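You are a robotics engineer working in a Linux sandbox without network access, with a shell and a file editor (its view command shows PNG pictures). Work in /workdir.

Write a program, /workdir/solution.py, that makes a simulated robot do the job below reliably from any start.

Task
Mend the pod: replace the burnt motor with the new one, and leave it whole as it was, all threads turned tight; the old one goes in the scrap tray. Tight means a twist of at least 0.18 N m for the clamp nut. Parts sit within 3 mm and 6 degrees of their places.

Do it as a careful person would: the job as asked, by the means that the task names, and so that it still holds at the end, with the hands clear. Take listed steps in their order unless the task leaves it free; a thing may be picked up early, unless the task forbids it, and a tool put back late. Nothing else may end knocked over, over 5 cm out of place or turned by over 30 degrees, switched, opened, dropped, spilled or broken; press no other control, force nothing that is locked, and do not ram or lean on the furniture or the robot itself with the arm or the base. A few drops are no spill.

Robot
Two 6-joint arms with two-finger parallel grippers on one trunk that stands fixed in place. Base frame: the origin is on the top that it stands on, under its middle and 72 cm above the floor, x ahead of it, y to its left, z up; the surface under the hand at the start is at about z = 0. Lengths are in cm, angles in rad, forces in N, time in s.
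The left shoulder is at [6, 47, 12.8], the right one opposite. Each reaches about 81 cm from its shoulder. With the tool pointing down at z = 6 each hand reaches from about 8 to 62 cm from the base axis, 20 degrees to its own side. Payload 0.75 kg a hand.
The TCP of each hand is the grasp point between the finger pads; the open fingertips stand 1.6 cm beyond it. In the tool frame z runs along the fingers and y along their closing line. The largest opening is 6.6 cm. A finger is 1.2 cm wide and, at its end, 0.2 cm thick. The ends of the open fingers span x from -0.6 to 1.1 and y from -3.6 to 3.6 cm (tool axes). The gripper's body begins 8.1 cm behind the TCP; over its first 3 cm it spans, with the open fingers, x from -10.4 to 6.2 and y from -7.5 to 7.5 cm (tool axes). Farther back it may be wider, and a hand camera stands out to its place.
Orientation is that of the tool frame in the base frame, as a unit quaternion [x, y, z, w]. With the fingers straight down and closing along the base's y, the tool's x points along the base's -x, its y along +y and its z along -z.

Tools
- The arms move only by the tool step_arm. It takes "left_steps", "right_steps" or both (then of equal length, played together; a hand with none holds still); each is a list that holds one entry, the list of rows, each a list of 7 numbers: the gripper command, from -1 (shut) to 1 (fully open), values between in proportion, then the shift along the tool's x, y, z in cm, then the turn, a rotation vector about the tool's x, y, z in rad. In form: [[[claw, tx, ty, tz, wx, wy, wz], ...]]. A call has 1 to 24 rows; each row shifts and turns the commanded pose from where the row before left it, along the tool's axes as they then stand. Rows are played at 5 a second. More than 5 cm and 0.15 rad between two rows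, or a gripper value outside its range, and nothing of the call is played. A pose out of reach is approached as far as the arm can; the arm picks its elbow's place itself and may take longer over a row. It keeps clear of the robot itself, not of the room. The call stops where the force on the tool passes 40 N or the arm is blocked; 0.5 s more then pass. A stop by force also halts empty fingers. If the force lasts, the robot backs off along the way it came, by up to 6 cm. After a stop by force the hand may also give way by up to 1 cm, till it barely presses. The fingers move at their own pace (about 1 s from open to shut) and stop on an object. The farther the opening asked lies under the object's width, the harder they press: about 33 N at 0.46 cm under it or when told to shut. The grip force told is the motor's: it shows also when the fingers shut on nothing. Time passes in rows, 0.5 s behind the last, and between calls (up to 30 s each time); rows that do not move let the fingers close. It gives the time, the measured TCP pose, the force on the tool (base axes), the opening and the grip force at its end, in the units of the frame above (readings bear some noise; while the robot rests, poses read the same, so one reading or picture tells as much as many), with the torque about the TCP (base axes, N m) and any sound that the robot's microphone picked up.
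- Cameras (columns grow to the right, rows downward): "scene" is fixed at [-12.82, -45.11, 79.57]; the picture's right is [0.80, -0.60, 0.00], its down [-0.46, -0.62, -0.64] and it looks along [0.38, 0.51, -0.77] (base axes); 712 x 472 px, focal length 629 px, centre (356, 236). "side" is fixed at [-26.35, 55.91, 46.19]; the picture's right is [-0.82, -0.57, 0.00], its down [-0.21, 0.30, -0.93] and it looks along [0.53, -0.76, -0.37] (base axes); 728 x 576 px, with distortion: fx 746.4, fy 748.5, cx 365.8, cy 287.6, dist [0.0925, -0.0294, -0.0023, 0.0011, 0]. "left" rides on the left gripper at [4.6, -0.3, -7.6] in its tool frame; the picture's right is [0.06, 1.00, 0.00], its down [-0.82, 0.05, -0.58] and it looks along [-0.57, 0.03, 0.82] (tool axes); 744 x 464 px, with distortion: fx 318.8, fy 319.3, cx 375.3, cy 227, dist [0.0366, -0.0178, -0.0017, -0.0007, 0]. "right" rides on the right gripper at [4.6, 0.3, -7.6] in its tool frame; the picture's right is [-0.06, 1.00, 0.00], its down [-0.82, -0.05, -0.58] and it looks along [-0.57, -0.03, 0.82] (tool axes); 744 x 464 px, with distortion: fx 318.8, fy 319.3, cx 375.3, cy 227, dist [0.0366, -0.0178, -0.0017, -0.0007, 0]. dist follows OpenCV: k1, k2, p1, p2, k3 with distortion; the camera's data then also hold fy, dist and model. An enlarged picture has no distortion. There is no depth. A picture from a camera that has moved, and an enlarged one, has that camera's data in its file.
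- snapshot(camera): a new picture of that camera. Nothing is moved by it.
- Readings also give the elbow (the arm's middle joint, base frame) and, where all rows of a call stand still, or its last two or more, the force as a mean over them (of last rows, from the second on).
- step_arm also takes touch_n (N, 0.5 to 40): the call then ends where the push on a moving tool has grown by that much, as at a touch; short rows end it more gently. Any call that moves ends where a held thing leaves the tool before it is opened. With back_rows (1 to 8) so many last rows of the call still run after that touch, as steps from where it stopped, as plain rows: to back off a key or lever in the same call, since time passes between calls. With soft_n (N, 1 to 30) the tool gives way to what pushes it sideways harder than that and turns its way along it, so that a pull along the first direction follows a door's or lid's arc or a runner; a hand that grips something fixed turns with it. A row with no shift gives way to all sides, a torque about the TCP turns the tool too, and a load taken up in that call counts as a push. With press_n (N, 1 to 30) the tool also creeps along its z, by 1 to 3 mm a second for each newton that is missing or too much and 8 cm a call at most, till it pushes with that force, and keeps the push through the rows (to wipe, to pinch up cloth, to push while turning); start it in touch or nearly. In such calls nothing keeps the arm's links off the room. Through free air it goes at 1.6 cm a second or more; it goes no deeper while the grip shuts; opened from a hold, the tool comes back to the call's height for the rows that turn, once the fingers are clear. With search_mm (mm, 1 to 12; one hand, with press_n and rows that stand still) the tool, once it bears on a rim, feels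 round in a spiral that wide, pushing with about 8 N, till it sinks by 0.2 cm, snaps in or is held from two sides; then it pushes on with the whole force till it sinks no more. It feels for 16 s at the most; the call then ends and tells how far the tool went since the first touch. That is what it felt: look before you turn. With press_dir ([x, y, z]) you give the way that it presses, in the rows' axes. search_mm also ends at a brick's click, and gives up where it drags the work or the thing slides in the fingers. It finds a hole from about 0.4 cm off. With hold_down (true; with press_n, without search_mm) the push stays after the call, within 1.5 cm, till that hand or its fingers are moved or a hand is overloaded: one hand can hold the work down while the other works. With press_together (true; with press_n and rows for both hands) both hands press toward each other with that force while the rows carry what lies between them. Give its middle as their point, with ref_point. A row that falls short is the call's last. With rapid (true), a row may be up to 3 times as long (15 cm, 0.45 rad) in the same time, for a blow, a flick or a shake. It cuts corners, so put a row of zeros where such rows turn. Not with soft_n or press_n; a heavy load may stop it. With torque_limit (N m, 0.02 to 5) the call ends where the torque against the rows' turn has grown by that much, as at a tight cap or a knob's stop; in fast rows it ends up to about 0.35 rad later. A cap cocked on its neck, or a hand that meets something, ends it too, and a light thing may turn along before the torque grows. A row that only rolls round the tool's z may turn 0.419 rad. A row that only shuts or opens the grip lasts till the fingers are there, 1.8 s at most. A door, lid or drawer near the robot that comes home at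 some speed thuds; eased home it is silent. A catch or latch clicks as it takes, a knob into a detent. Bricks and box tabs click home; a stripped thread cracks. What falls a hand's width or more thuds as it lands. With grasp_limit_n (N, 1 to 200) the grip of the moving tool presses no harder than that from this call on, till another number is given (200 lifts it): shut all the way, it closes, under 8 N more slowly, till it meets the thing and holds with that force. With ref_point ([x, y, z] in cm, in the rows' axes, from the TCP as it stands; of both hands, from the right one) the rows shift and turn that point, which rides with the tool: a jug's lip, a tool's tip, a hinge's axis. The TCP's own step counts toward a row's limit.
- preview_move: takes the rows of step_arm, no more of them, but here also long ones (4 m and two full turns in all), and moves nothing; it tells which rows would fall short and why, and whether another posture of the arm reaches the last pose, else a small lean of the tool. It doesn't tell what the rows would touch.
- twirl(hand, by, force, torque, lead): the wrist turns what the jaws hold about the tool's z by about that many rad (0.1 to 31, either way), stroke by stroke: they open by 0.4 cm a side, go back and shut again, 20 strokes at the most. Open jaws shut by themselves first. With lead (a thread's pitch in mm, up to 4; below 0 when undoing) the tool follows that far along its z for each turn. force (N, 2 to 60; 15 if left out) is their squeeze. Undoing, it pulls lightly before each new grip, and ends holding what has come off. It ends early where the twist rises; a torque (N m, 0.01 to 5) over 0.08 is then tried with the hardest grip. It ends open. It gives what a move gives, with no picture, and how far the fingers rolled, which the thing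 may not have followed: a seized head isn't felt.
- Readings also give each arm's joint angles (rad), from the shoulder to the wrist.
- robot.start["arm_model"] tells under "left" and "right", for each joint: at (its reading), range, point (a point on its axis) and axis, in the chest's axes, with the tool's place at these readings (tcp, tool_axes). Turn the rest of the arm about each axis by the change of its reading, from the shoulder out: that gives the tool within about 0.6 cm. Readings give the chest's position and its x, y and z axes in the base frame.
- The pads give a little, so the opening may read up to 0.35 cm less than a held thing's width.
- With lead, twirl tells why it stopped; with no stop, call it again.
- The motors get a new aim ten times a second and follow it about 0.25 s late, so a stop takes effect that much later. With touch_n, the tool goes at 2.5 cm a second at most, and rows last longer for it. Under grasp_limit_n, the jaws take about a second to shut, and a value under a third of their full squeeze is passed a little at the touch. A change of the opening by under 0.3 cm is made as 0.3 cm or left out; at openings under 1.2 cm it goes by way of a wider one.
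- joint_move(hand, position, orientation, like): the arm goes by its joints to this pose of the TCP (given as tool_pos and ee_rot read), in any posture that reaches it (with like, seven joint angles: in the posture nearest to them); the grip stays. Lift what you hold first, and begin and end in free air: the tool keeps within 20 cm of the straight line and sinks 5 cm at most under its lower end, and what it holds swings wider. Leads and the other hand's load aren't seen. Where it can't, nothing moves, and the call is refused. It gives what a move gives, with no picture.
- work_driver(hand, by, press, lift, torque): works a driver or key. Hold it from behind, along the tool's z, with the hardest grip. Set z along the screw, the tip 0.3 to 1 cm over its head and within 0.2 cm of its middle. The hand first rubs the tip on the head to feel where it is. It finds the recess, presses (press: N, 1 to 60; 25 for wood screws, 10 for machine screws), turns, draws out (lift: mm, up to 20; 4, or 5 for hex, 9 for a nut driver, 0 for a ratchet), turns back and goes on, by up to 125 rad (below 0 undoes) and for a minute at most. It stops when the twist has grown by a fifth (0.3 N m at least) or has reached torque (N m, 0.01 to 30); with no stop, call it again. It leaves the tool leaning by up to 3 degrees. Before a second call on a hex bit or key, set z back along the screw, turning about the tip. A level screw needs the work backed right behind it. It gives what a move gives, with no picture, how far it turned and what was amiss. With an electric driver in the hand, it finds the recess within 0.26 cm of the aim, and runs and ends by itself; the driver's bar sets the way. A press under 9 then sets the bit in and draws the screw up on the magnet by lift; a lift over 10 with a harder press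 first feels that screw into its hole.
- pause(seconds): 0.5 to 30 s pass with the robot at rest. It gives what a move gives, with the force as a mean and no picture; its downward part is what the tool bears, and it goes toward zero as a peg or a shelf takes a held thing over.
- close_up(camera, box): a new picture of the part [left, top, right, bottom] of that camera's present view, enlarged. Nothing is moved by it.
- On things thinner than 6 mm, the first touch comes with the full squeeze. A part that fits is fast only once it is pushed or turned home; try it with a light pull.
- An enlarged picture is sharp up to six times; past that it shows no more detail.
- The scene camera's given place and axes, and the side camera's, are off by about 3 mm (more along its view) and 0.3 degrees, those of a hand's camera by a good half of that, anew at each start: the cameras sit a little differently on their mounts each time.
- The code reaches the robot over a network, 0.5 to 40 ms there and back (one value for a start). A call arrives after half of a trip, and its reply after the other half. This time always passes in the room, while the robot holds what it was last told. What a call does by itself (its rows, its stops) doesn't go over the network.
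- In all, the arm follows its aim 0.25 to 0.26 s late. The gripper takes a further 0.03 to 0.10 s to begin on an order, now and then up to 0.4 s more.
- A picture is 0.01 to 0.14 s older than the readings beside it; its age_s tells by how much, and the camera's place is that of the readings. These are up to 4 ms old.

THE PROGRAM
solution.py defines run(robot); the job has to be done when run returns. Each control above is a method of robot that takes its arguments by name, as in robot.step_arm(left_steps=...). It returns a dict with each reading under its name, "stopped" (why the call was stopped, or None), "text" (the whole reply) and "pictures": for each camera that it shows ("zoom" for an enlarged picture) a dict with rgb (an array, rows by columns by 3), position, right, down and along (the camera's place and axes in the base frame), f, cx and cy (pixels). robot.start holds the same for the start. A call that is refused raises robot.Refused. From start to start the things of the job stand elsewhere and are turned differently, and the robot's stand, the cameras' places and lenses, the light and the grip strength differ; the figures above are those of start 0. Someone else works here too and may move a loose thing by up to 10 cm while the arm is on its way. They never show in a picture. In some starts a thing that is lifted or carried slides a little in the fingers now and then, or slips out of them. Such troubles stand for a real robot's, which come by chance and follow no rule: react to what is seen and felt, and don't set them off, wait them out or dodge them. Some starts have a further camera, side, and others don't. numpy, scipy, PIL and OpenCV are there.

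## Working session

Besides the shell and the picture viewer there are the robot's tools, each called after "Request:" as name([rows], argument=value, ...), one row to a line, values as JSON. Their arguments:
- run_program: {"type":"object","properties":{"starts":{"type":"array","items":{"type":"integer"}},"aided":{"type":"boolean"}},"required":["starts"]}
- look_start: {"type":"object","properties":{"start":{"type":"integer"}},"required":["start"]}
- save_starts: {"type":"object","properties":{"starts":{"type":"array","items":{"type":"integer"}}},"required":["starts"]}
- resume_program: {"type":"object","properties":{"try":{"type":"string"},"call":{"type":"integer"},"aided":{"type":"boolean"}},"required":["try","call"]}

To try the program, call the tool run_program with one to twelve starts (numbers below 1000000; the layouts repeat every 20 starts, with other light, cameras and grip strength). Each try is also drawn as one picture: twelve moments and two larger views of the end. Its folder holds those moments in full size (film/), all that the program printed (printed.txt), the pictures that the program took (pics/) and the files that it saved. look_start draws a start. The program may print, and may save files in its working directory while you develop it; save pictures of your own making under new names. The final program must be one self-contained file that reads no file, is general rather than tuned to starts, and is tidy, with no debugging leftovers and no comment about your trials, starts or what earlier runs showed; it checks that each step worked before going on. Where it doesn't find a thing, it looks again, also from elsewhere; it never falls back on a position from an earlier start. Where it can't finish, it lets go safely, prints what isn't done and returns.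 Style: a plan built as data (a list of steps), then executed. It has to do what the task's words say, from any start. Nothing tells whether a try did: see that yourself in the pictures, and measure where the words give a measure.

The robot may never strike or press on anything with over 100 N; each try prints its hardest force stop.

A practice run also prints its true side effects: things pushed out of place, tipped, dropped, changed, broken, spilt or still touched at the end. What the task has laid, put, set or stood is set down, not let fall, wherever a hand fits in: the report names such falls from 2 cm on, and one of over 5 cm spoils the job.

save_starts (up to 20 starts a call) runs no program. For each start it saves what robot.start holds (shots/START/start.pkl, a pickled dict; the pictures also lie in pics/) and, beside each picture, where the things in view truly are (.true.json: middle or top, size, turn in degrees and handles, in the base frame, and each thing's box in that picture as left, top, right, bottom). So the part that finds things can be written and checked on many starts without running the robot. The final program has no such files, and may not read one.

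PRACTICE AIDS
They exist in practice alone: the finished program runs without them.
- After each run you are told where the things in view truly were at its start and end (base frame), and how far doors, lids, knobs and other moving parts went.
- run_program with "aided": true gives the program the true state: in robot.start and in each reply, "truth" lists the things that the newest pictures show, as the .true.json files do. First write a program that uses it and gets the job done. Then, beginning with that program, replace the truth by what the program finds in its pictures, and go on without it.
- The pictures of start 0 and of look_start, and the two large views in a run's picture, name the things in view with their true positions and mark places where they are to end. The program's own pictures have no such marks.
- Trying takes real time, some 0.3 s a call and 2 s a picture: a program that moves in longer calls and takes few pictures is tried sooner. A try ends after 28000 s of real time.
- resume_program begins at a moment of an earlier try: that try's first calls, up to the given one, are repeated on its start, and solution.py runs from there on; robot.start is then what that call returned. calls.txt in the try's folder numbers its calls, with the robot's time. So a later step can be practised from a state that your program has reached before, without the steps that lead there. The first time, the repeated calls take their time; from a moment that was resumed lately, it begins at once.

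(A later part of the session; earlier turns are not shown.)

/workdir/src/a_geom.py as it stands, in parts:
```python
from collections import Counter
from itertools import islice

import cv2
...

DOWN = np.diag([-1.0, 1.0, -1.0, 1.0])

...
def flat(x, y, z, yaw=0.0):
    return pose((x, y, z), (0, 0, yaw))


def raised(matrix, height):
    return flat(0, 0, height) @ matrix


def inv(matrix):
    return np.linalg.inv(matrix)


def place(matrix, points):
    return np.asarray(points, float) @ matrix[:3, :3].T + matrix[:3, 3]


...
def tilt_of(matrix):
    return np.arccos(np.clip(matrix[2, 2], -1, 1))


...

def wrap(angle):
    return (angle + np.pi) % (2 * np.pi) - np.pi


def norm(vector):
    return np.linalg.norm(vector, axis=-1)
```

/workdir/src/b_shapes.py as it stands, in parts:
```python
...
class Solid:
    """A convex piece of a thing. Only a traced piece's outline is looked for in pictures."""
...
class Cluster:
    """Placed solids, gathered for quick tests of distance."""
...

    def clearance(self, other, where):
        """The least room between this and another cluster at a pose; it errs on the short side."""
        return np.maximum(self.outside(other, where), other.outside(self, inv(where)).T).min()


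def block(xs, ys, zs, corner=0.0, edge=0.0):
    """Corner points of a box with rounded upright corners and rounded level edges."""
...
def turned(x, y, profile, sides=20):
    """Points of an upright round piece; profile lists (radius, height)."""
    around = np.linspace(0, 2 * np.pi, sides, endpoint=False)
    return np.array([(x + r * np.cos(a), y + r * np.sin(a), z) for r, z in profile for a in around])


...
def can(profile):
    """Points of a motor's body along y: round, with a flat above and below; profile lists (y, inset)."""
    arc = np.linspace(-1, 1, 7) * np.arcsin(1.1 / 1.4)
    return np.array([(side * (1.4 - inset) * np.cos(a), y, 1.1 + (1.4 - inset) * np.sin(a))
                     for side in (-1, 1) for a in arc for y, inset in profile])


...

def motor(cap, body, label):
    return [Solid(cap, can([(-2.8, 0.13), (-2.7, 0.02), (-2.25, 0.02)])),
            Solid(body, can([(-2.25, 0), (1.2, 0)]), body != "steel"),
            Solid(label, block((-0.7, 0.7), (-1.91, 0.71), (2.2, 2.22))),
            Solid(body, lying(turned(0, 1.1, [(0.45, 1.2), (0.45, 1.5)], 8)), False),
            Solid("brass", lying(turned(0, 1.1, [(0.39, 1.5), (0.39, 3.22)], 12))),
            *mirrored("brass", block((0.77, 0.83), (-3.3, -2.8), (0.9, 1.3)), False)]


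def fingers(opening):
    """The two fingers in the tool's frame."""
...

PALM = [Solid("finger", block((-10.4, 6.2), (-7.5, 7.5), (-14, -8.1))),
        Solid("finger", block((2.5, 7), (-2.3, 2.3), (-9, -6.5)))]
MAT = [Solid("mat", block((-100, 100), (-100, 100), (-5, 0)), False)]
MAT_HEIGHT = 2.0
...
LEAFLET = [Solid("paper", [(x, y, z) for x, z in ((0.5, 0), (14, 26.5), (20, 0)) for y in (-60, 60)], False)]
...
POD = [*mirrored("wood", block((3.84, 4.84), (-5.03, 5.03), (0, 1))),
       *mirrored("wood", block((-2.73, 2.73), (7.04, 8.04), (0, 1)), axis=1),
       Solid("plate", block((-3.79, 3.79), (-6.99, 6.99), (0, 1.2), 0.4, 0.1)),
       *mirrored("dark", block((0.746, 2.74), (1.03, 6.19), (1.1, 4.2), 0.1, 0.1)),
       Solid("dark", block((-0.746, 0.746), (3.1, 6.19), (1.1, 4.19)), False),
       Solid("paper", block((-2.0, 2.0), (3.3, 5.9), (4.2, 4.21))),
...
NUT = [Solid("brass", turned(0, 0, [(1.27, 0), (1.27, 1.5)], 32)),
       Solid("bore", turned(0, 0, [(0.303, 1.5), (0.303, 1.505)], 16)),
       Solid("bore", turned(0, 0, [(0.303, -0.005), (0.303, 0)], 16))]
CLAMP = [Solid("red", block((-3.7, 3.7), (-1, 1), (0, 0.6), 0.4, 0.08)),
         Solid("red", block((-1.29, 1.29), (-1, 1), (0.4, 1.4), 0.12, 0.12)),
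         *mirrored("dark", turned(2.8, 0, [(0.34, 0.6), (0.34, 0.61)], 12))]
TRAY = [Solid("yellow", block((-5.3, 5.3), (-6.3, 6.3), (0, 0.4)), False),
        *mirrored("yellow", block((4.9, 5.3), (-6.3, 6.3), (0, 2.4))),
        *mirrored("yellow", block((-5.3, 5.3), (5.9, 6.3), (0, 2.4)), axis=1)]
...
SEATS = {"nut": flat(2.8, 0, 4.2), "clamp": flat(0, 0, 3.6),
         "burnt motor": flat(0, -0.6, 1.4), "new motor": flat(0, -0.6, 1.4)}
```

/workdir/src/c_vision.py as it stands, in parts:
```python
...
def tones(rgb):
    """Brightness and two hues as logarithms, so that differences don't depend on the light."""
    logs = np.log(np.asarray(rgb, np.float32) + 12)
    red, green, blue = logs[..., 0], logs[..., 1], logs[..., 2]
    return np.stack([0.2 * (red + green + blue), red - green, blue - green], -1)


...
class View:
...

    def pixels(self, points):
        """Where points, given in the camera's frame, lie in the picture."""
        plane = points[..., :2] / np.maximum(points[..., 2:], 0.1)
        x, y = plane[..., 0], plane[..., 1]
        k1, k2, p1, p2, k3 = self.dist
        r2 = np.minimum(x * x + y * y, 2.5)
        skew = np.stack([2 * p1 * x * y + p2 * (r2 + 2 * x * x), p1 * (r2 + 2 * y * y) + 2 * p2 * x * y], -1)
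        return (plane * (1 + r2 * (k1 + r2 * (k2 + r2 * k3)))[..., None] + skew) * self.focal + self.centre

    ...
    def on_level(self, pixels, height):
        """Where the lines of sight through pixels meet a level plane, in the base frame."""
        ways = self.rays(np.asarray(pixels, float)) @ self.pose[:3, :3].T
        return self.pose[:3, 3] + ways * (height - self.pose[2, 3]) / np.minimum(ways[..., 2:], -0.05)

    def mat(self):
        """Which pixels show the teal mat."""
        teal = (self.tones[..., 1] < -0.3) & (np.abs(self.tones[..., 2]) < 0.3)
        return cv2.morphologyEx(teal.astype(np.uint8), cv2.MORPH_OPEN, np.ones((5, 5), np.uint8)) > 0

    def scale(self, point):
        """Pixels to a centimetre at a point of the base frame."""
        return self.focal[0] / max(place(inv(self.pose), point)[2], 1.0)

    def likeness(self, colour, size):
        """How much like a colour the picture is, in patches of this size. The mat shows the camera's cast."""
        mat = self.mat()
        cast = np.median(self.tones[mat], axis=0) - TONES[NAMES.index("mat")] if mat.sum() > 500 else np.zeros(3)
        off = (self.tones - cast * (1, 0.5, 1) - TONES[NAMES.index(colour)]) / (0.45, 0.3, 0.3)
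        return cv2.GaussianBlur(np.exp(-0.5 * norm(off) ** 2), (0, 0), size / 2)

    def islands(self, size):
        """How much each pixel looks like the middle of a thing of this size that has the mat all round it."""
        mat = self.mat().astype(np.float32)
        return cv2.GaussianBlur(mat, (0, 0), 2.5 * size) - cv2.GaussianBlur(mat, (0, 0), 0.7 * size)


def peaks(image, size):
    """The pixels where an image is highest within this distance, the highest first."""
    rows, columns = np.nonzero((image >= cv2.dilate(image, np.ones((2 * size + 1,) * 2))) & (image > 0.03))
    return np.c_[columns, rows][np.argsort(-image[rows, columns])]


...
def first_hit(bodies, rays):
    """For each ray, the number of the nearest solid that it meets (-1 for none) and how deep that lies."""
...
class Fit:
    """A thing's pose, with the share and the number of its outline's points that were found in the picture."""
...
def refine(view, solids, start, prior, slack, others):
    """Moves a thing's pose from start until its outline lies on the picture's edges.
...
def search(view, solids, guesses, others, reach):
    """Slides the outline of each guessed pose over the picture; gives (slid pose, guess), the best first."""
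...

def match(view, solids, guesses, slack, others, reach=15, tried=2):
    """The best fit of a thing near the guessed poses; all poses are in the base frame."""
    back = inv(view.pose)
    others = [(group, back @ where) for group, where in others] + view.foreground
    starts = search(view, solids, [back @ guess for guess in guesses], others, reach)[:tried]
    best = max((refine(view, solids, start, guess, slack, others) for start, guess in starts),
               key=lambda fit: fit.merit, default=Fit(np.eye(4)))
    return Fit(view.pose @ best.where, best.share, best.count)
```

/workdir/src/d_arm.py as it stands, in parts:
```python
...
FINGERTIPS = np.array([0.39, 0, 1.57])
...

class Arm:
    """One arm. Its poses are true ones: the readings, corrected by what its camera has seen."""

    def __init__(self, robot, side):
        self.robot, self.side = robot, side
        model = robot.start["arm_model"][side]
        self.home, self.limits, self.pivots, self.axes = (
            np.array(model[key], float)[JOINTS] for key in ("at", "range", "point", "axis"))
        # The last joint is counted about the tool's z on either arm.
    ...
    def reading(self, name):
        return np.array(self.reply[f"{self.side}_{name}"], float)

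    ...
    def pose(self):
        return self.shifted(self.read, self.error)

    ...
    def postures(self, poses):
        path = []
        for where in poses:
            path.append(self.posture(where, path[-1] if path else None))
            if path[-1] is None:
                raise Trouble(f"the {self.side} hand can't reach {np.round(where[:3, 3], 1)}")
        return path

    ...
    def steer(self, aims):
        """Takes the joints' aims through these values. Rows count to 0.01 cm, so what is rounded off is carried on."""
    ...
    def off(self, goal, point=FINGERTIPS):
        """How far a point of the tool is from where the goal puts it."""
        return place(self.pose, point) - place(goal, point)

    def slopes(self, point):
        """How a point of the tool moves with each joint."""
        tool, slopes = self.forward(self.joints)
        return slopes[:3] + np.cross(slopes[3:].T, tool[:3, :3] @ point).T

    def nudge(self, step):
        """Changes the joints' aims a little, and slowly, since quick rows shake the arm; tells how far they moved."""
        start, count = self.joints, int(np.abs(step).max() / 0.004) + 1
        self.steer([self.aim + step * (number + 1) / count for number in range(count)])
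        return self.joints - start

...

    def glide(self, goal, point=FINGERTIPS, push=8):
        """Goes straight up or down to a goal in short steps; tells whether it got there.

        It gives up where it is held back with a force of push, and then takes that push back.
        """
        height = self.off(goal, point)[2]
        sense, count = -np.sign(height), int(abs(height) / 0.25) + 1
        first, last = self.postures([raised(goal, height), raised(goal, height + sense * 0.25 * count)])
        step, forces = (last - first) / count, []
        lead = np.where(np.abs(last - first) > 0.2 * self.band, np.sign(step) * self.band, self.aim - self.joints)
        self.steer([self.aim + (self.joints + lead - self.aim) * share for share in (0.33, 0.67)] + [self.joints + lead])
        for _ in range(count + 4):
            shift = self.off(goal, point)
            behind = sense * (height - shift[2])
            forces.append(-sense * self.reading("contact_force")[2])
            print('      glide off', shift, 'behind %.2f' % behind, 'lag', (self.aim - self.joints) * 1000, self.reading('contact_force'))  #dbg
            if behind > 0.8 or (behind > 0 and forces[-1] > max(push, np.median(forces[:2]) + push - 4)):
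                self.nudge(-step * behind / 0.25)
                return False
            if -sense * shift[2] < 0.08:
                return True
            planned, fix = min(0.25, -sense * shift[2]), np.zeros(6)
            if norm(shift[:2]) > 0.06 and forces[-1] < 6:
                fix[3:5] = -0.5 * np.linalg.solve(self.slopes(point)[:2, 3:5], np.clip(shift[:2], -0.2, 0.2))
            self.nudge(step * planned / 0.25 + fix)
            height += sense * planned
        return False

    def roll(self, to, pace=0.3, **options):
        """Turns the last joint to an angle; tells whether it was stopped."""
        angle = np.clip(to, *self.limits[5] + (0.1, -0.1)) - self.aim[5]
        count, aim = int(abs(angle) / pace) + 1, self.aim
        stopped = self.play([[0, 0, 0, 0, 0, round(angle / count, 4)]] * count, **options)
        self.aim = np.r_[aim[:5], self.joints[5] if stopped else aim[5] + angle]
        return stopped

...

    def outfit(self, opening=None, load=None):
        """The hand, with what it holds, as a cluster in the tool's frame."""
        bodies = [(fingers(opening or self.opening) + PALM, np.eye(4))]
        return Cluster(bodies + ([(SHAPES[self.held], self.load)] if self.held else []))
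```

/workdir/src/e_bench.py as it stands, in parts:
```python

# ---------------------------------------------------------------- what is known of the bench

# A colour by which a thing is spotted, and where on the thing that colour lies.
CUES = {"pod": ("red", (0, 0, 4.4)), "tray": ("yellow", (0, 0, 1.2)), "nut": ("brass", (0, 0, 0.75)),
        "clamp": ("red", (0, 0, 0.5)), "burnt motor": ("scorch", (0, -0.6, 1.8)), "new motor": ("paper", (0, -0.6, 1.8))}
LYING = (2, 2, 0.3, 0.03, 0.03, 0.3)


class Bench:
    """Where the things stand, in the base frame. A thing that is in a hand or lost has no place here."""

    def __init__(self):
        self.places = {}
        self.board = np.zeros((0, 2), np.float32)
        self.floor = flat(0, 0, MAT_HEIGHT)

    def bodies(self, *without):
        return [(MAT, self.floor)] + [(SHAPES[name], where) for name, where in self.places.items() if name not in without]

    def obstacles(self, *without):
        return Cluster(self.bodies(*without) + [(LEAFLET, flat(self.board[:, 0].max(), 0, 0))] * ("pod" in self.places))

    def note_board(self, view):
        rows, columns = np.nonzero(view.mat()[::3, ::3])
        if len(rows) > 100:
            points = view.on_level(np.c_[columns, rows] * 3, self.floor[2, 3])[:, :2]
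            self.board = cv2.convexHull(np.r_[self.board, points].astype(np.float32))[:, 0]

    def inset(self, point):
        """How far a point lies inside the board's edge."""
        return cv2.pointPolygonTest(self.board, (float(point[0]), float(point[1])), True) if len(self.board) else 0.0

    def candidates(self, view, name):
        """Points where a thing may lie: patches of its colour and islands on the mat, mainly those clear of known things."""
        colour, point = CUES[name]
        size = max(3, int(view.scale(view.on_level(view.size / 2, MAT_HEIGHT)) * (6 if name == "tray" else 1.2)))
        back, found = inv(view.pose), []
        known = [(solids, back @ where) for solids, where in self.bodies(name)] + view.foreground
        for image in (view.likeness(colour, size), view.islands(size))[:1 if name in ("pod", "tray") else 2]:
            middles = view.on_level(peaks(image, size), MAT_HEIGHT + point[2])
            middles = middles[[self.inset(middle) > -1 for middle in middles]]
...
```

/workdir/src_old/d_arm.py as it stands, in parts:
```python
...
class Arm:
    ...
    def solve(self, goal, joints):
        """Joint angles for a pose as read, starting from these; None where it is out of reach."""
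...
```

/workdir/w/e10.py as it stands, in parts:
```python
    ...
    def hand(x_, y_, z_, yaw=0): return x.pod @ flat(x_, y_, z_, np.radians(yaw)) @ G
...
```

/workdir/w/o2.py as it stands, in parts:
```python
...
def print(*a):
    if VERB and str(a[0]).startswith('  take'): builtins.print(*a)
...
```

```bash
cd /workdir && cp -r src w/src_025 && python3 - <<'E'
def sub(path, old, new):
    s=open(path).read(); assert s.count(old)==1,(path,old,s.count(old)); open(path,'w').write(s.replace(old,new))
def cut(path, a, b, new):
    s=open(path).read(); i=s.index(a); j=s.index(b,i) if b else len(s); open(path,'w').write(s[:i]+new+s[j:])
G,S,V,A,B,J=['src/%s.py'%n for n in ('a_geom','b_shapes','c_vision','d_arm','e_bench','f_job')]
sub(G,'from collections import Counter\nfrom itertools import islice\n','from collections import Counter, namedtuple\nfrom copy import copy\nfrom itertools import islice, product\n')
sub(G,'DOWN = np','UP = np.array([0.0, 0.0, 1.0])\nDOWN = np')
sub(G,'def wrap(angle):','''def lean_of(tool):
    return tilt_of(tool @ DOWN)


def retreat(tool):
    """The fingers' way in and out: as straight up as their closing line allows."""
    closing = tool[:3, 1]
    way = UP - closing * closing[2] * (abs(closing[2]) > 0.15)
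    return way / norm(way)


def backed(tool, distance):
    return pose(retreat(tool) * distance) @ tool


def wrap(angle):''')
sub(S,'''    def clearance(self''','''    def room(self, points):
        """How far each point is from the nearest solid; it errs on the short side."""
        return np.maximum.reduceat(points @ self.faces[:, :3].T + self.faces[:, 3], self.first_faces, -1).min(-1)

    def clearance(self''')
sub(S,'block((-10.4, 6.2), (-7.5, 7.5), (-14, -8.1))','block((-11, 6.8), (-8.1, 8.1), (-14, -7.6))')
sub(S,'''def motor(cap, body, label):
    return [Solid(cap, can([(-2.8, 0.13), (-2.7, 0.02), (-2.25, 0.02)])),
            Solid(body, can([(-2.25, 0), (1.2, 0)]), body != "steel"),
            Solid(label, block((-0.7, 0.7), (-1.91, 0.71), (2.2, 2.22))),
''','''def motor(cap, body):
    return [Solid(cap, can([(-2.8, 0.13), (-2.7, 0.02), (-2.25, 0.02)])),
            Solid(body, can([(-2.25, 0), (1.2, 0)]), body != "steel"),
''')
cut(S,'\nFLATS =','SEATS =','''NEW_MOTOR = [*motor("green", "steel"), Solid("paper", block((-0.7, 0.7), (-1.91, 0.71), (2.2, 2.22))),
             *(Solid("chrome", block((-0.86, 0.86), (-2.15, 1.13), heights)) for heights in ((-0.01, 0), (2.2, 2.21)))]

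SHAPES = {"pod": POD, "tray": TRAY, "nut": NUT, "clamp": CLAMP, "burnt motor": motor("dark", "burnt"), "new motor": NEW_MOTOR}
''')
s=open(S).read(); open(S,'w').write(s.rstrip('\n')+'''
# The turn that leaves a part looking the same.
TWINS = {"nut": pose((0, 0, 1.5), (np.pi, 0, 0)), "clamp": flat(0, 0, 0, np.pi),
         "burnt motor": pose((0, 0, 2.2), (0, np.pi, 0))}


def resting(name, turn):
    """A part that is turned so, with its lowest point on the mat at the base frame's origin."""
    return raised(turn, MAT_HEIGHT - min(place(turn, solid.points)[:, 2].min() for solid in SHAPES[name]))


def usual(name, where):
    """Of the poses in which a part looks the same, the one nearest to upright and unturned."""
    where = max(where, where @ TWINS.get(name, np.eye(4)), key=lambda twin: 3 * twin[2, 2] + twin[0, 0])
    if name == "nut":
        return flat(*where[:3, 3], np.arctan2(where[1, 2], where[0, 2])) @ pose(turn=(0, tilt_of(where), 0))
    return where
''')

sub(V,'''    def pixels(self''','''    def reduced(self, factor):
        """The same view with fewer pixels, in which a rough guess is near enough."""
        view = copy(self)
        view.rgb = cv2.resize(self.rgb, None, fx=1 / factor, fy=1 / factor, interpolation=cv2.INTER_AREA)
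        view.tones, view.size = tones(view.rgb), np.array(view.rgb.shape[1::-1])
        view.focal, view.centre = self.focal / factor, (self.centre + 0.5) / factor - 0.5
        return view

    def pixels(self''')
cut(V,'def match(view',None,'''def matches(view, solids, guesses, slack, others, reach, tried):
    """Fits of a thing near the most likely of the guessed poses, the best first; all poses are in the base frame."""
    back = inv(view.pose)
    others = [(group, back @ where) for group, where in others] + view.foreground
    starts = search(view, solids, [back @ guess for guess in guesses], others, reach)[:tried]
    fits = sorted((refine(view, solids, start, guess, slack, others) for start, guess in starts), key=lambda fit: -fit.merit)
    return [Fit(view.pose @ fit.where, fit.share, fit.count) for fit in fits]


def match(view, solids, guesses, slack, others, reach=15, tried=2):
    return next(iter(matches(view, solids, guesses, slack, others, reach, tried)), Fit(np.eye(4)))
''')

cut(A,'    def glide(','    def roll(','''    def glide(self, goal, point=FINGERTIPS, push=8, way=UP):
        """Goes straight along a way, or against it, to a goal in short steps; tells whether it got there.

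        It gives up where it is held back with a force of push, and then takes that push back.
        """
        height = self.off(goal, point) @ way
        sense, count = -np.sign(height), int(abs(height) / 0.25) + 1
        first, last = self.postures([pose(way * (height + sense * 0.25 * steps)) @ goal for steps in (0, count)])
        step, forces = (last - first) / count, []
        lead = np.where(np.abs(last - first) > 0.2 * self.band, np.sign(step) * self.band, self.aim - self.joints)
        self.steer([self.aim + (self.joints + lead - self.aim) * share for share in (0.33, 0.67)] + [self.joints + lead])
        for _ in range(count + 4):
            shift = self.off(goal, point)
            aside, left = shift - way * (shift @ way), -sense * shift @ way
            behind = sense * height + left
            forces.append(-sense * self.reading("contact_force") @ way)
            print('      glide off', shift, 'behind %.2f' % behind, 'lag', (self.aim - self.joints) * 1000, self.reading('contact_force'))  #dbg
            if behind > 0.8 or (behind > 0 and forces[-1] > max(push, np.median(forces[:2]) + push - 4)):
                self.nudge(-step * behind / 0.25)
                return False
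            if left < 0.08:
                return True
            planned, fix = min(0.25, left), np.zeros(6)
            if norm(aside) > 0.06 and forces[-1] < 6:
                fix[3:5] = -0.5 * np.linalg.solve(self.slopes(point)[:2, 3:5], np.clip(aside[:2], -0.2, 0.2))
            self.nudge(step * planned / 0.25 + fix)
            height += sense * planned
        return False

''')
sub(A,'''    def outfit(self, opening=None, load=None):
        """The hand, with what it holds, as a cluster in the tool's frame."""
        bodies = [(fingers(opening or self.opening) + PALM, np.eye(4))]
        return Cluster(bodies + ([(SHAPES[self.held], self.load)] if self.held else []))''','''    def outfit(self):
        """The hand, with what it holds, as a cluster in the tool's frame."""
        return hand(self.opening, *[(SHAPES[self.held], self.load)] if self.held else [])''')
sub(A,'''class Arm:''','''def hand(opening, *load):
    return Cluster([(fingers(opening) + PALM, np.eye(4)), *load])


class Arm:''')

open(B,'w').write('''
# ---------------------------------------------------------------- what is known of the bench

# The colours by which a thing is spotted, and about where on the thing they lie.
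CUES = {"pod": (["red"], (0, 0, 4.4)), "tray": (["yellow"], (0, 0, 1.2)),
        "nut": (["brass"], (0, 0, 0.75)), "clamp": (["red"], (0, 0, 0.5)),
        "burnt motor": (["scorch", "brass"], (0, -0.3, 1.1)), "new motor": (["paper", "green"], (0, -0.6, 1.1))}
# How far a thing may be off its expected pose: along and about the base's axes.
SEATED = (0.1, 0.1, 0.3, 0.02, 0.02, 0.03)
HELD = (0.25, 0.25, 0.25, 0.1, 0.1, 0.1)
LYING = (2, 2, 0.3, 0.03, 0.03, 0.3)
FALLEN = (2, 2, 0.7, 0.3, 0.3, 0.3)


def tumbles(name):
    """The ways that a fallen part may be turned."""
    if name == "nut":
        angles = [(yaw, tilt, 0) for tilt in (20, 45, 70, 90) for yaw in range(0, 360, 60 if tilt < 30 else 24)]
    elif name == "clamp":
        angles = product(range(0, 180, 15), range(-44, 45, 22), (0, 35, -35, 90, -90, 145, -145, 180))
    else:
        rolls = (0, 60, -60) if name == "burnt motor" else (0, 45, -45, 90, -90, 180)
        angles = product(range(0, 360, 15), range(-44, 45, 22), rolls)
    return [pose(turn=turn) for turn in Rotation.from_euler("ZXY" if "motor" in name else "ZYX", list(angles), True).as_rotvec()]


class Bench:
    """Where the things stand or were last known to be, in the base frame."""

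    def __init__(self):
        self.places = {}
        self.board = np.zeros((0, 2), np.float32)

    def bodies(self, *without):
        return [(MAT, flat(0, 0, MAT_HEIGHT))] + [(SHAPES[name], where) for name, where in self.places.items() if name not in without]

    def obstacles(self, *without):
        leaflet = [(LEAFLET, flat(self.board[:, 0].max(), 0, 0))] if "pod" in self.places else []
        return Cluster(self.bodies(*without) + leaflet)

    def note_board(self, view):
        rows, columns = np.nonzero(view.mat()[::3, ::3])
        if len(rows) > 100:
            points = view.on_level(np.c_[columns, rows] * 3, MAT_HEIGHT)[:, :2]
            self.board = cv2.convexHull(np.r_[self.board, points].astype(np.float32))[:, 0]

    def inset(self, point):
        """How far a point lies inside the board's edge."""
        return cv2.pointPolygonTest(self.board, (float(point[0]), float(point[1])), True) if len(self.board) else 0.0

    def candidates(self, view, name):
        """Points where a thing may lie: patches of its colours and islands on the mat, mainly those clear of known things."""
        colours, point = CUES[name]
        size = max(3, int(view.scale(view.on_level(view.size / 2, MAT_HEIGHT)) * (6 if name == "tray" else 1.2)))
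        back, found = inv(view.pose), []
        known = [(solids, back @ where) for solids, where in self.bodies(name)]
        for image in [view.likeness(colour, size) for colour in colours] + [view.islands(size)] * (name in SEATS):
            middles = view.on_level(peaks(image, size), MAT_HEIGHT + point[2])
            middles = middles[[self.inset(middle) > -1 for middle in middles]]
            middles = middles[first_hit(view.foreground, place(back, middles))[0] < 0]
            behind, _ = first_hit(known, place(back, middles))
            for middle in (*middles[behind <= 0][:2], *middles[behind > 0][:1]):
                if all(norm(middle - other) > 1.5 for other in found):
                    found.append(middle)
        return found

    def spot(self, view, name, middle):
        """Looks for a thing that lies upright on the mat about a point, turned any way."""
        yaws = np.radians(np.arange(0, {"nut": 1, "clamp": 180, "tray": 180}.get(name, 360), 10))
        guesses = [flat(*middle, yaw) @ pose(np.negative(CUES[name][1])) for yaw in yaws]
        reach = 3 * int((1.7 if name == "tray" else 0.7) * view.scale(middle) + 1)
        mounted = [Solid(solid.colour, place(SEATS[part], solid.points), solid.traced)
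                   for part in ("clamp", "nut", "burnt motor") for solid in SHAPES[part]] if name == "pod" else []
        return match(view, SHAPES[name] + mounted, guesses, LYING, self.bodies(name), reach, 3)

    def spot_fallen(self, view, name, middle):
        """Looks for a part that has come to rest in any pose, on whatever lies in the line of sight to a point."""
        others, solids = self.bodies(name), SHAPES[name]
        things, shape = Cluster(others), Cluster([(solids, np.eye(4))])
        line = np.linspace(view.pose[:3, 3], middle, 100)
        middle = line[np.argmax(np.r_[things.room(line[:-1]) < 0.9, True])]
        guesses = [pose(middle) @ turn @ pose(np.negative(CUES[name][1])) for turn in tumbles(name)]
        rough = view.reduced(max(1.0, view.scale(middle) / (14 if name == "nut" else 9)))
        fits = [match(view, solids, [fit.where], FALLEN, others, 3, 1)
                for fit in matches(rough, solids, guesses, FALLEN, others, 21, 24)[:6]]
        print('     fallen', ['%.2f/%d room %.1f tilt %.0f' % (fit.share, fit.count, things.clearance(shape, fit.where), np.degrees(tilt_of(fit.where))) for fit in fits])  #dbg
        return [fit for fit in fits if -0.9 < things.clearance(shape, fit.where) < 0.7]

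    def spots(self):
        """Points all over the mat."""
        low, high = self.board.min(0), self.board.max(0)
        points = product(np.arange(low[0], high[0], 1.0), np.arange(low[1], high[1], 1.5))
        return np.array([point for point in points if self.inset(point) > 2.5])

    def free(self, name, spots, room):
        """Those poses in which a part has this much room all round."""
        things, shape = Cluster(self.bodies(name)[1:]), Cluster([(SHAPES[name], np.eye(4))])
        return (spot for spot in spots
                if things.room(spot[:3, 3]) > room and min(map(self.inset, place(spot, shape.points[::4]))) > room
                and things.clearance(shape, spot) > room)

    def detours(self, name, start, end):
        """Points to pass so that a carried part is more over the open mat than on the straight way, the best first."""
        things, around = Cluster(self.bodies(name)[1:]), np.radians(np.arange(0, 360, 15))
        ring = place(self.places["pod"], np.c_[1.5 + 11 * np.cos(around), 12 * np.sin(around), 0 * around])[:, :2]

        def risk(*corners):
            total = 0
            for a, b in zip(corners, corners[1:]):
                points = np.array([(*point, MAT_HEIGHT + z) for point in np.linspace(a, b, 20) for z in (1, 3, 5, 7)])
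                total += norm(b - a) * (1 + 12 * np.mean(things.room(points) < 1.5))
            return total

        risks = np.array([risk(start, point, end) for point in ring])
        return [ring[k] for k in np.argsort(risks) if risks[k] < 0.8 * risk(start, end) and self.inset(ring[k]) > 2]


def clear_height(things, outfit, where, room, lifted=raised):
    """How far the hand has to be lifted from a pose to have this much room."""
    height = 0.0
    while height < 15 and (lack := room - things.clearance(outfit, lifted(where, height))) > 0:
        height += max(lack, 0.1)
    return height
''')
E
sed -n 1,30p src/f_job.py
```

```text
# ---------------------------------------------------------------- the job

WIDTHS = {"nut": 2.54, "clamp": 2.0, "burnt motor": 2.8, "new motor": 2.8}
# Heights over its seat at which a part is looked at and lined up on its way down.
STAGES = {"nut": (1.9, 1.15), "clamp": (2.5, 1.75), "new motor": (2.7, 1.4)}
TCP = np.zeros(3)
THREAD = 0.6
STROKE = 2.9
SQUEEZE = 30
TWIST = 0.26
SEATED = (0.1, 0.1, 0.3, 0.02, 0.02, 0.03)
# Where each hand looks from when it searches the board: x, y to its own side, and how far it is turned inward.
SWEEP = [(24, 24, 0.0), (22, 8, 0.3), (30, 12, 1.6), (36, 16, 2.4), (36, 24, -1.2)]
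HELD = (0.25, 0.25, 0.25, 0.1, 0.1, 0.1)


def grips(name):
    """The ways to hold a part: a cost, and the tool's pose in the part's frame."""
    if name == "nut":
        return [(0, flat(0, 0, 0.75 + FINGERTIPS[2], spin) @ DOWN) for spin in np.radians(range(0, 360, 45))]
    if name == "clamp":
        return [(spin / 100, flat(0, 0, 0.78, np.radians(spin)) @ DOWN @ pose(-FINGERTIPS)) for spin in (0, 180)]
    return [(abs(lean) / 40 + abs(along + 0.6) / 3 + (spin < 0) / 2,
             flat(0, along, 1.1, np.radians(spin)) @ pose(turn=(0, np.radians(lean), 0)) @ DOWN @ pose((0, 0, 0.5) - FINGERTIPS))
            for spin in (90, -90) for lean in range(-30, 31, 10) for along in (-1.35, -1.0, -0.6)]


class Job:
    def __init__(self, robot):
```

```bash
cd /workdir && ls && cat mk.sh && wc -l src/* && cat src/a_geom.py src/b_shapes.py
```

```text
__pycache__
dev.py
explore_base.py
mk.sh
pics
runs
shots
solution.py
src
src_old
start0
w
#!/bin/bash
# mk.sh [run step [extra.py]] : development build;  mk.sh final : the clean one
cd /workdir
if [ "$1" = final ]; then cat src/[a-f]_*.py | grep -v '#dbg' > solution.py; exit; fi
cat src/[a-f]_*.py w/dbg.py > solution.py
if [ -n "$1" ] && [ "$1" != - ]; then echo "RESUME = ('$1', $2)" >> solution.py; grep -h "== step $2 " runs/$1/printed.txt runs/$1/log.txt; fi
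if [ -n "$3" ]; then cat "$3" >> solution.py; fi
python3 -m py_compile solution.py
   84 src/a_geom.py
  152 src/b_shapes.py
  260 src/c_vision.py
  274 src/d_arm.py
  123 src/e_bench.py
  492 src/f_job.py
 1385 total
from collections import Counter, namedtuple
from copy import copy
from itertools import islice, product

import cv2
import numpy as np
from scipy.spatial import ConvexHull
from scipy.spatial.transform import Rotation

# ---------------------------------------------------------------- geometry

UP = np.array([0.0, 0.0, 1.0])
DOWN = np.diag([-1.0, 1.0, -1.0, 1.0])


def pose(at=(0, 0, 0), turn=(0, 0, 0)):
    """A 4 x 4 pose from a position and a rotation vector."""
    matrix = np.eye(4)
    matrix[:3, :3] = Rotation.from_rotvec(turn).as_matrix()
    matrix[:3, 3] = at
    return matrix


def flat(x, y, z, yaw=0.0):
    return pose((x, y, z), (0, 0, yaw))


def raised(matrix, height):
    return flat(0, 0, height) @ matrix


def inv(matrix):
    return np.linalg.inv(matrix)


def place(matrix, points):
    return np.asarray(points, float) @ matrix[:3, :3].T + matrix[:3, 3]


def turn_of(matrix):
    return Rotation.from_matrix(matrix[:3, :3]).as_rotvec()


def gap(a, b):
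    """Shift and rotation vector from pose a to pose b, in a's axes."""
    step = inv(a) @ b
    return np.r_[step[:3, 3], turn_of(step)]


def yaw_of(matrix):
    return np.arctan2(matrix[1, 0], matrix[0, 0])


def tilt_of(matrix):
    return np.arccos(np.clip(matrix[2, 2], -1, 1))


def levelled(matrix):
    """The nearest pose whose z points straight up."""
    return flat(*matrix[:3, 3], np.arctan2(matrix[1, 0] - matrix[0, 1], matrix[0, 0] + matrix[1, 1]))


def lean_of(tool):
    return tilt_of(tool @ DOWN)


def retreat(tool):
    """The fingers' way in and out: as straight up as their closing line allows."""
    closing = tool[:3, 1]
    way = UP - closing * closing[2] * (abs(closing[2]) > 0.15)
    return way / norm(way)


def backed(tool, distance):
    return pose(retreat(tool) * distance) @ tool


def wrap(angle):
    return (angle + np.pi) % (2 * np.pi) - np.pi


def norm(vector):
    return np.linalg.norm(vector, axis=-1)


# ---------------------------------------------------------------- shapes of the things

COLOURS = {
    "mat": (75, 160, 155), "wood": (205, 165, 115), "plate": (170, 165, 165), "dark": (55, 52, 52),
    "paper": (215, 205, 200), "red": (190, 42, 32), "brass": (150, 108, 35), "yellow": (190, 160, 35),
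    "green": (40, 140, 70), "bore": (65, 45, 15), "burnt": (70, 52, 45), "scorch": (115, 72, 45), "steel": (100, 100, 98), "chrome": (155, 152, 150), "finger": (32, 30, 28),
}


class Solid:
    """A convex piece of a thing. Only a traced piece's outline is looked for in pictures."""

    def __init__(self, colour, points, traced=True):
        hull = ConvexHull(points)
        self.colour, self.traced = colour, traced
        self.points = np.asarray(points, float)[hull.vertices]
        self.faces = np.unique(hull.equations.round(6), axis=0)


class Cluster:
    """Placed solids, gathered for quick tests of distance."""

    def __init__(self, bodies):
        pieces = [(place(where, solid.points), solid.faces @ inv(where)) for solids, where in bodies for solid in solids]
        self.points, self.faces = (np.concatenate(column) for column in zip(*pieces))
        self.first_points, self.first_faces = (np.cumsum([0, *map(len, column[:-1])]) for column in zip(*pieces))

    def outside(self, other, where):
        heights = place(where, other.points) @ self.faces[:, :3].T + self.faces[:, 3]
        return np.maximum.reduceat(np.minimum.reduceat(heights, other.first_points, 0), self.first_faces, 1)

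    def room(self, points):
        """How far each point is from the nearest solid; it errs on the short side."""
        return np.maximum.reduceat(points @ self.faces[:, :3].T + self.faces[:, 3], self.first_faces, -1).min(-1)

    def clearance(self, other, where):
        """The least room between this and another cluster at a pose; it errs on the short side."""
        return np.maximum(self.outside(other, where), other.outside(self, inv(where)).T).min()


def block(xs, ys, zs, corner=0.0, edge=0.0):
    """Corner points of a box with rounded upright corners and rounded level edges."""
    arc = np.linspace(0, np.pi / 2, 4 if corner else 1)
    points = []
    for lean in np.linspace(0, np.pi / 2, 3 if edge else 1):
        radius, drop = corner - edge * (1 - np.cos(lean)), edge * (1 - np.sin(lean))
        for x, to_x in zip(xs, (-1, 1)):
            for y, to_y in zip(ys, (-1, 1)):
                for z in (zs[0] + drop, zs[1] - drop):
                    points += [(x + to_x * (radius * np.cos(a) - corner), y + to_y * (radius * np.sin(a) - corner), z)
                               for a in arc]
    return np.array(points)


def turned(x, y, profile, sides=20):
    """Points of an upright round piece; profile lists (radius, height)."""
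    around = np.linspace(0, 2 * np.pi, sides, endpoint=False)
    return np.array([(x + r * np.cos(a), y + r * np.sin(a), z) for r, z in profile for a in around])


def lying(points):
    """Lays an upright piece down along y."""
    return points[:, [0, 2, 1]]


def can(profile):
    """Points of a motor's body along y: round, with a flat above and below; profile lists (y, inset)."""
    arc = np.linspace(-1, 1, 7) * np.arcsin(1.1 / 1.4)
    return np.array([(side * (1.4 - inset) * np.cos(a), y, 1.1 + (1.4 - inset) * np.sin(a))
                     for side in (-1, 1) for a in arc for y, inset in profile])


def mirrored(colour, points, traced=True, axis=0):
    return [Solid(colour, points * np.where(np.arange(3) == axis, side, 1), traced) for side in (-1, 1)]


def motor(cap, body):
    return [Solid(cap, can([(-2.8, 0.13), (-2.7, 0.02), (-2.25, 0.02)])),
            Solid(body, can([(-2.25, 0), (1.2, 0)]), body != "steel"),
            Solid(body, lying(turned(0, 1.1, [(0.45, 1.2), (0.45, 1.5)], 8)), False),
            Solid("brass", lying(turned(0, 1.1, [(0.39, 1.5), (0.39, 3.22)], 12))),
            *mirrored("brass", block((0.77, 0.83), (-3.3, -2.8), (0.9, 1.3)), False)]


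def fingers(opening):
    """The two fingers in the tool's frame."""
    tip = np.array([(x, y, 1.57) for x in (-0.105, 0.89) for y in (-0.01, 0.16)]
                   + [(x, y, -2.0) for x in (-1.37, 1.55) for y in (0.33, 1.9)])
    shank = np.array([(x, y, -1.7) for x in (-1.4, 1.7) for y in (0.25, 2.0)]
                     + [(x, y, -6.5) for x in (-3.2, 3.0) for y in (0.3, 3.0)])
    apart = (0, opening / 2, 0)
    return mirrored("finger", tip + apart, True, 1) + mirrored("finger", shank + apart, False, 1)


PALM = [Solid("finger", block((-11, 6.8), (-8.1, 8.1), (-14, -7.6))),
        Solid("finger", block((2.5, 7), (-2.3, 2.3), (-9, -6.5)))]
MAT = [Solid("mat", block((-100, 100), (-100, 100), (-5, 0)), False)]
MAT_HEIGHT = 2.0
# The leaflet leans back from the board's far edge.
LEAFLET = [Solid("paper", [(x, y, z) for x, z in ((0.5, 0), (14, 26.5), (20, 0)) for y in (-60, 60)], False)]

# The pod's frame stands on the mat under the middle of the clamp; y runs along the motor to the gearbox.
POD = [*mirrored("wood", block((3.84, 4.84), (-5.03, 5.03), (0, 1))),
       *mirrored("wood", block((-2.73, 2.73), (7.04, 8.04), (0, 1)), axis=1),
       Solid("plate", block((-3.79, 3.79), (-6.99, 6.99), (0, 1.2), 0.4, 0.1)),
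       *mirrored("dark", block((0.746, 2.74), (1.03, 6.19), (1.1, 4.2), 0.1, 0.1)),
       Solid("dark", block((-0.746, 0.746), (3.1, 6.19), (1.1, 4.19)), False),
       Solid("paper", block((-2.0, 2.0), (3.3, 5.9), (4.2, 4.21))),
       Solid("yellow", block((-0.8, 0.8), (-6.71, -5.81), (1.1, 2.1), 0.1, 0.1)),
       Solid("dark", block((-1.6, 1.6), (-3.655, 1.1), (1.1, 1.4))),
       Solid("dark", block((-1.45, 1.45), (-3.655, -3.45), (1.1, 2.05))),
       *mirrored("dark", block((1.45, 1.69), (-3.585, -2.8), (1.1, 2.16))),
       *mirrored("dark", block((1.45, 1.69), (-0.19, 0.92), (1.1, 2.16))),
       *mirrored("steel", turned(2.8, 0, [(0.65, 1.1), (0.65, 3.5)], 10), False),
       Solid("steel", turned(-2.8, 0, [(0.27, 3.5), (0.27, 4.5), (0.15, 4.75)], 8), False),
       Solid("steel", turned(2.8, 0, [(0.3, 3.5), (0.3, 4.85), (0.17, 5.0)], 8), False),
       Solid("dark", turned(3.45, 4.0, [(3.25, 5.4), (3.25, 7.8)], 12)[:, ::-1], False),
       Solid("steel", turned(3.45, 4.0, [(0.3, 2.7), (0.3, 5.4)], 6)[:, ::-1], False)]

# Each part's frame lies in the middle of its underside.
NUT = [Solid("brass", turned(0, 0, [(1.27, 0), (1.27, 1.5)], 32)),
       Solid("bore", turned(0, 0, [(0.303, 1.5), (0.303, 1.505)], 16)),
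       Solid("bore", turned(0, 0, [(0.303, -0.005), (0.303, 0)], 16))]
CLAMP = [Solid("red", block((-3.7, 3.7), (-1, 1), (0, 0.6), 0.4, 0.08)),
         Solid("red", block((-1.29, 1.29), (-1, 1), (0.4, 1.4), 0.12, 0.12)),
         *mirrored("dark", turned(2.8, 0, [(0.34, 0.6), (0.34, 0.61)], 12))]
TRAY = [Solid("yellow", block((-5.3, 5.3), (-6.3, 6.3), (0, 0.4)), False),
        *mirrored("yellow", block((4.9, 5.3), (-6.3, 6.3), (0, 2.4))),
        *mirrored("yellow", block((-5.3, 5.3), (5.9, 6.3), (0, 2.4)), axis=1)]
NEW_MOTOR = [*motor("green", "steel"), Solid("paper", block((-0.7, 0.7), (-1.91, 0.71), (2.2, 2.22))),
             *(Solid("chrome", block((-0.86, 0.86), (-2.15, 1.13), heights)) for heights in ((-0.01, 0), (2.2, 2.21)))]

SHAPES = {"pod": POD, "tray": TRAY, "nut": NUT, "clamp": CLAMP, "burnt motor": motor("dark", "burnt"), "new motor": NEW_MOTOR}
SEATS = {"nut": flat(2.8, 0, 4.2), "clamp": flat(0, 0, 3.6),
         "burnt motor": flat(0, -0.6, 1.4), "new motor": flat(0, -0.6, 1.4)}
# The turn that leaves a part looking the same.
TWINS = {"nut": pose((0, 0, 1.5), (np.pi, 0, 0)), "clamp": flat(0, 0, 0, np.pi),
         "burnt motor": pose((0, 0, 2.2), (0, np.pi, 0))}


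def resting(name, turn):
    """A part that is turned so, with its lowest point on the mat at the base frame's origin."""
    return raised(turn, MAT_HEIGHT - min(place(turn, solid.points)[:, 2].min() for solid in SHAPES[name]))


def usual(name, where):
    """Of the poses in which a part looks the same, the one nearest to upright and unturned."""
    where = max(where, where @ TWINS.get(name, np.eye(4)), key=lambda twin: 3 * twin[2, 2] + twin[0, 0])
    if name == "nut":
        return flat(*where[:3, 3], np.arctan2(where[1, 2], where[0, 2])) @ pose(turn=(0, tilt_of(where), 0))
    return where
```

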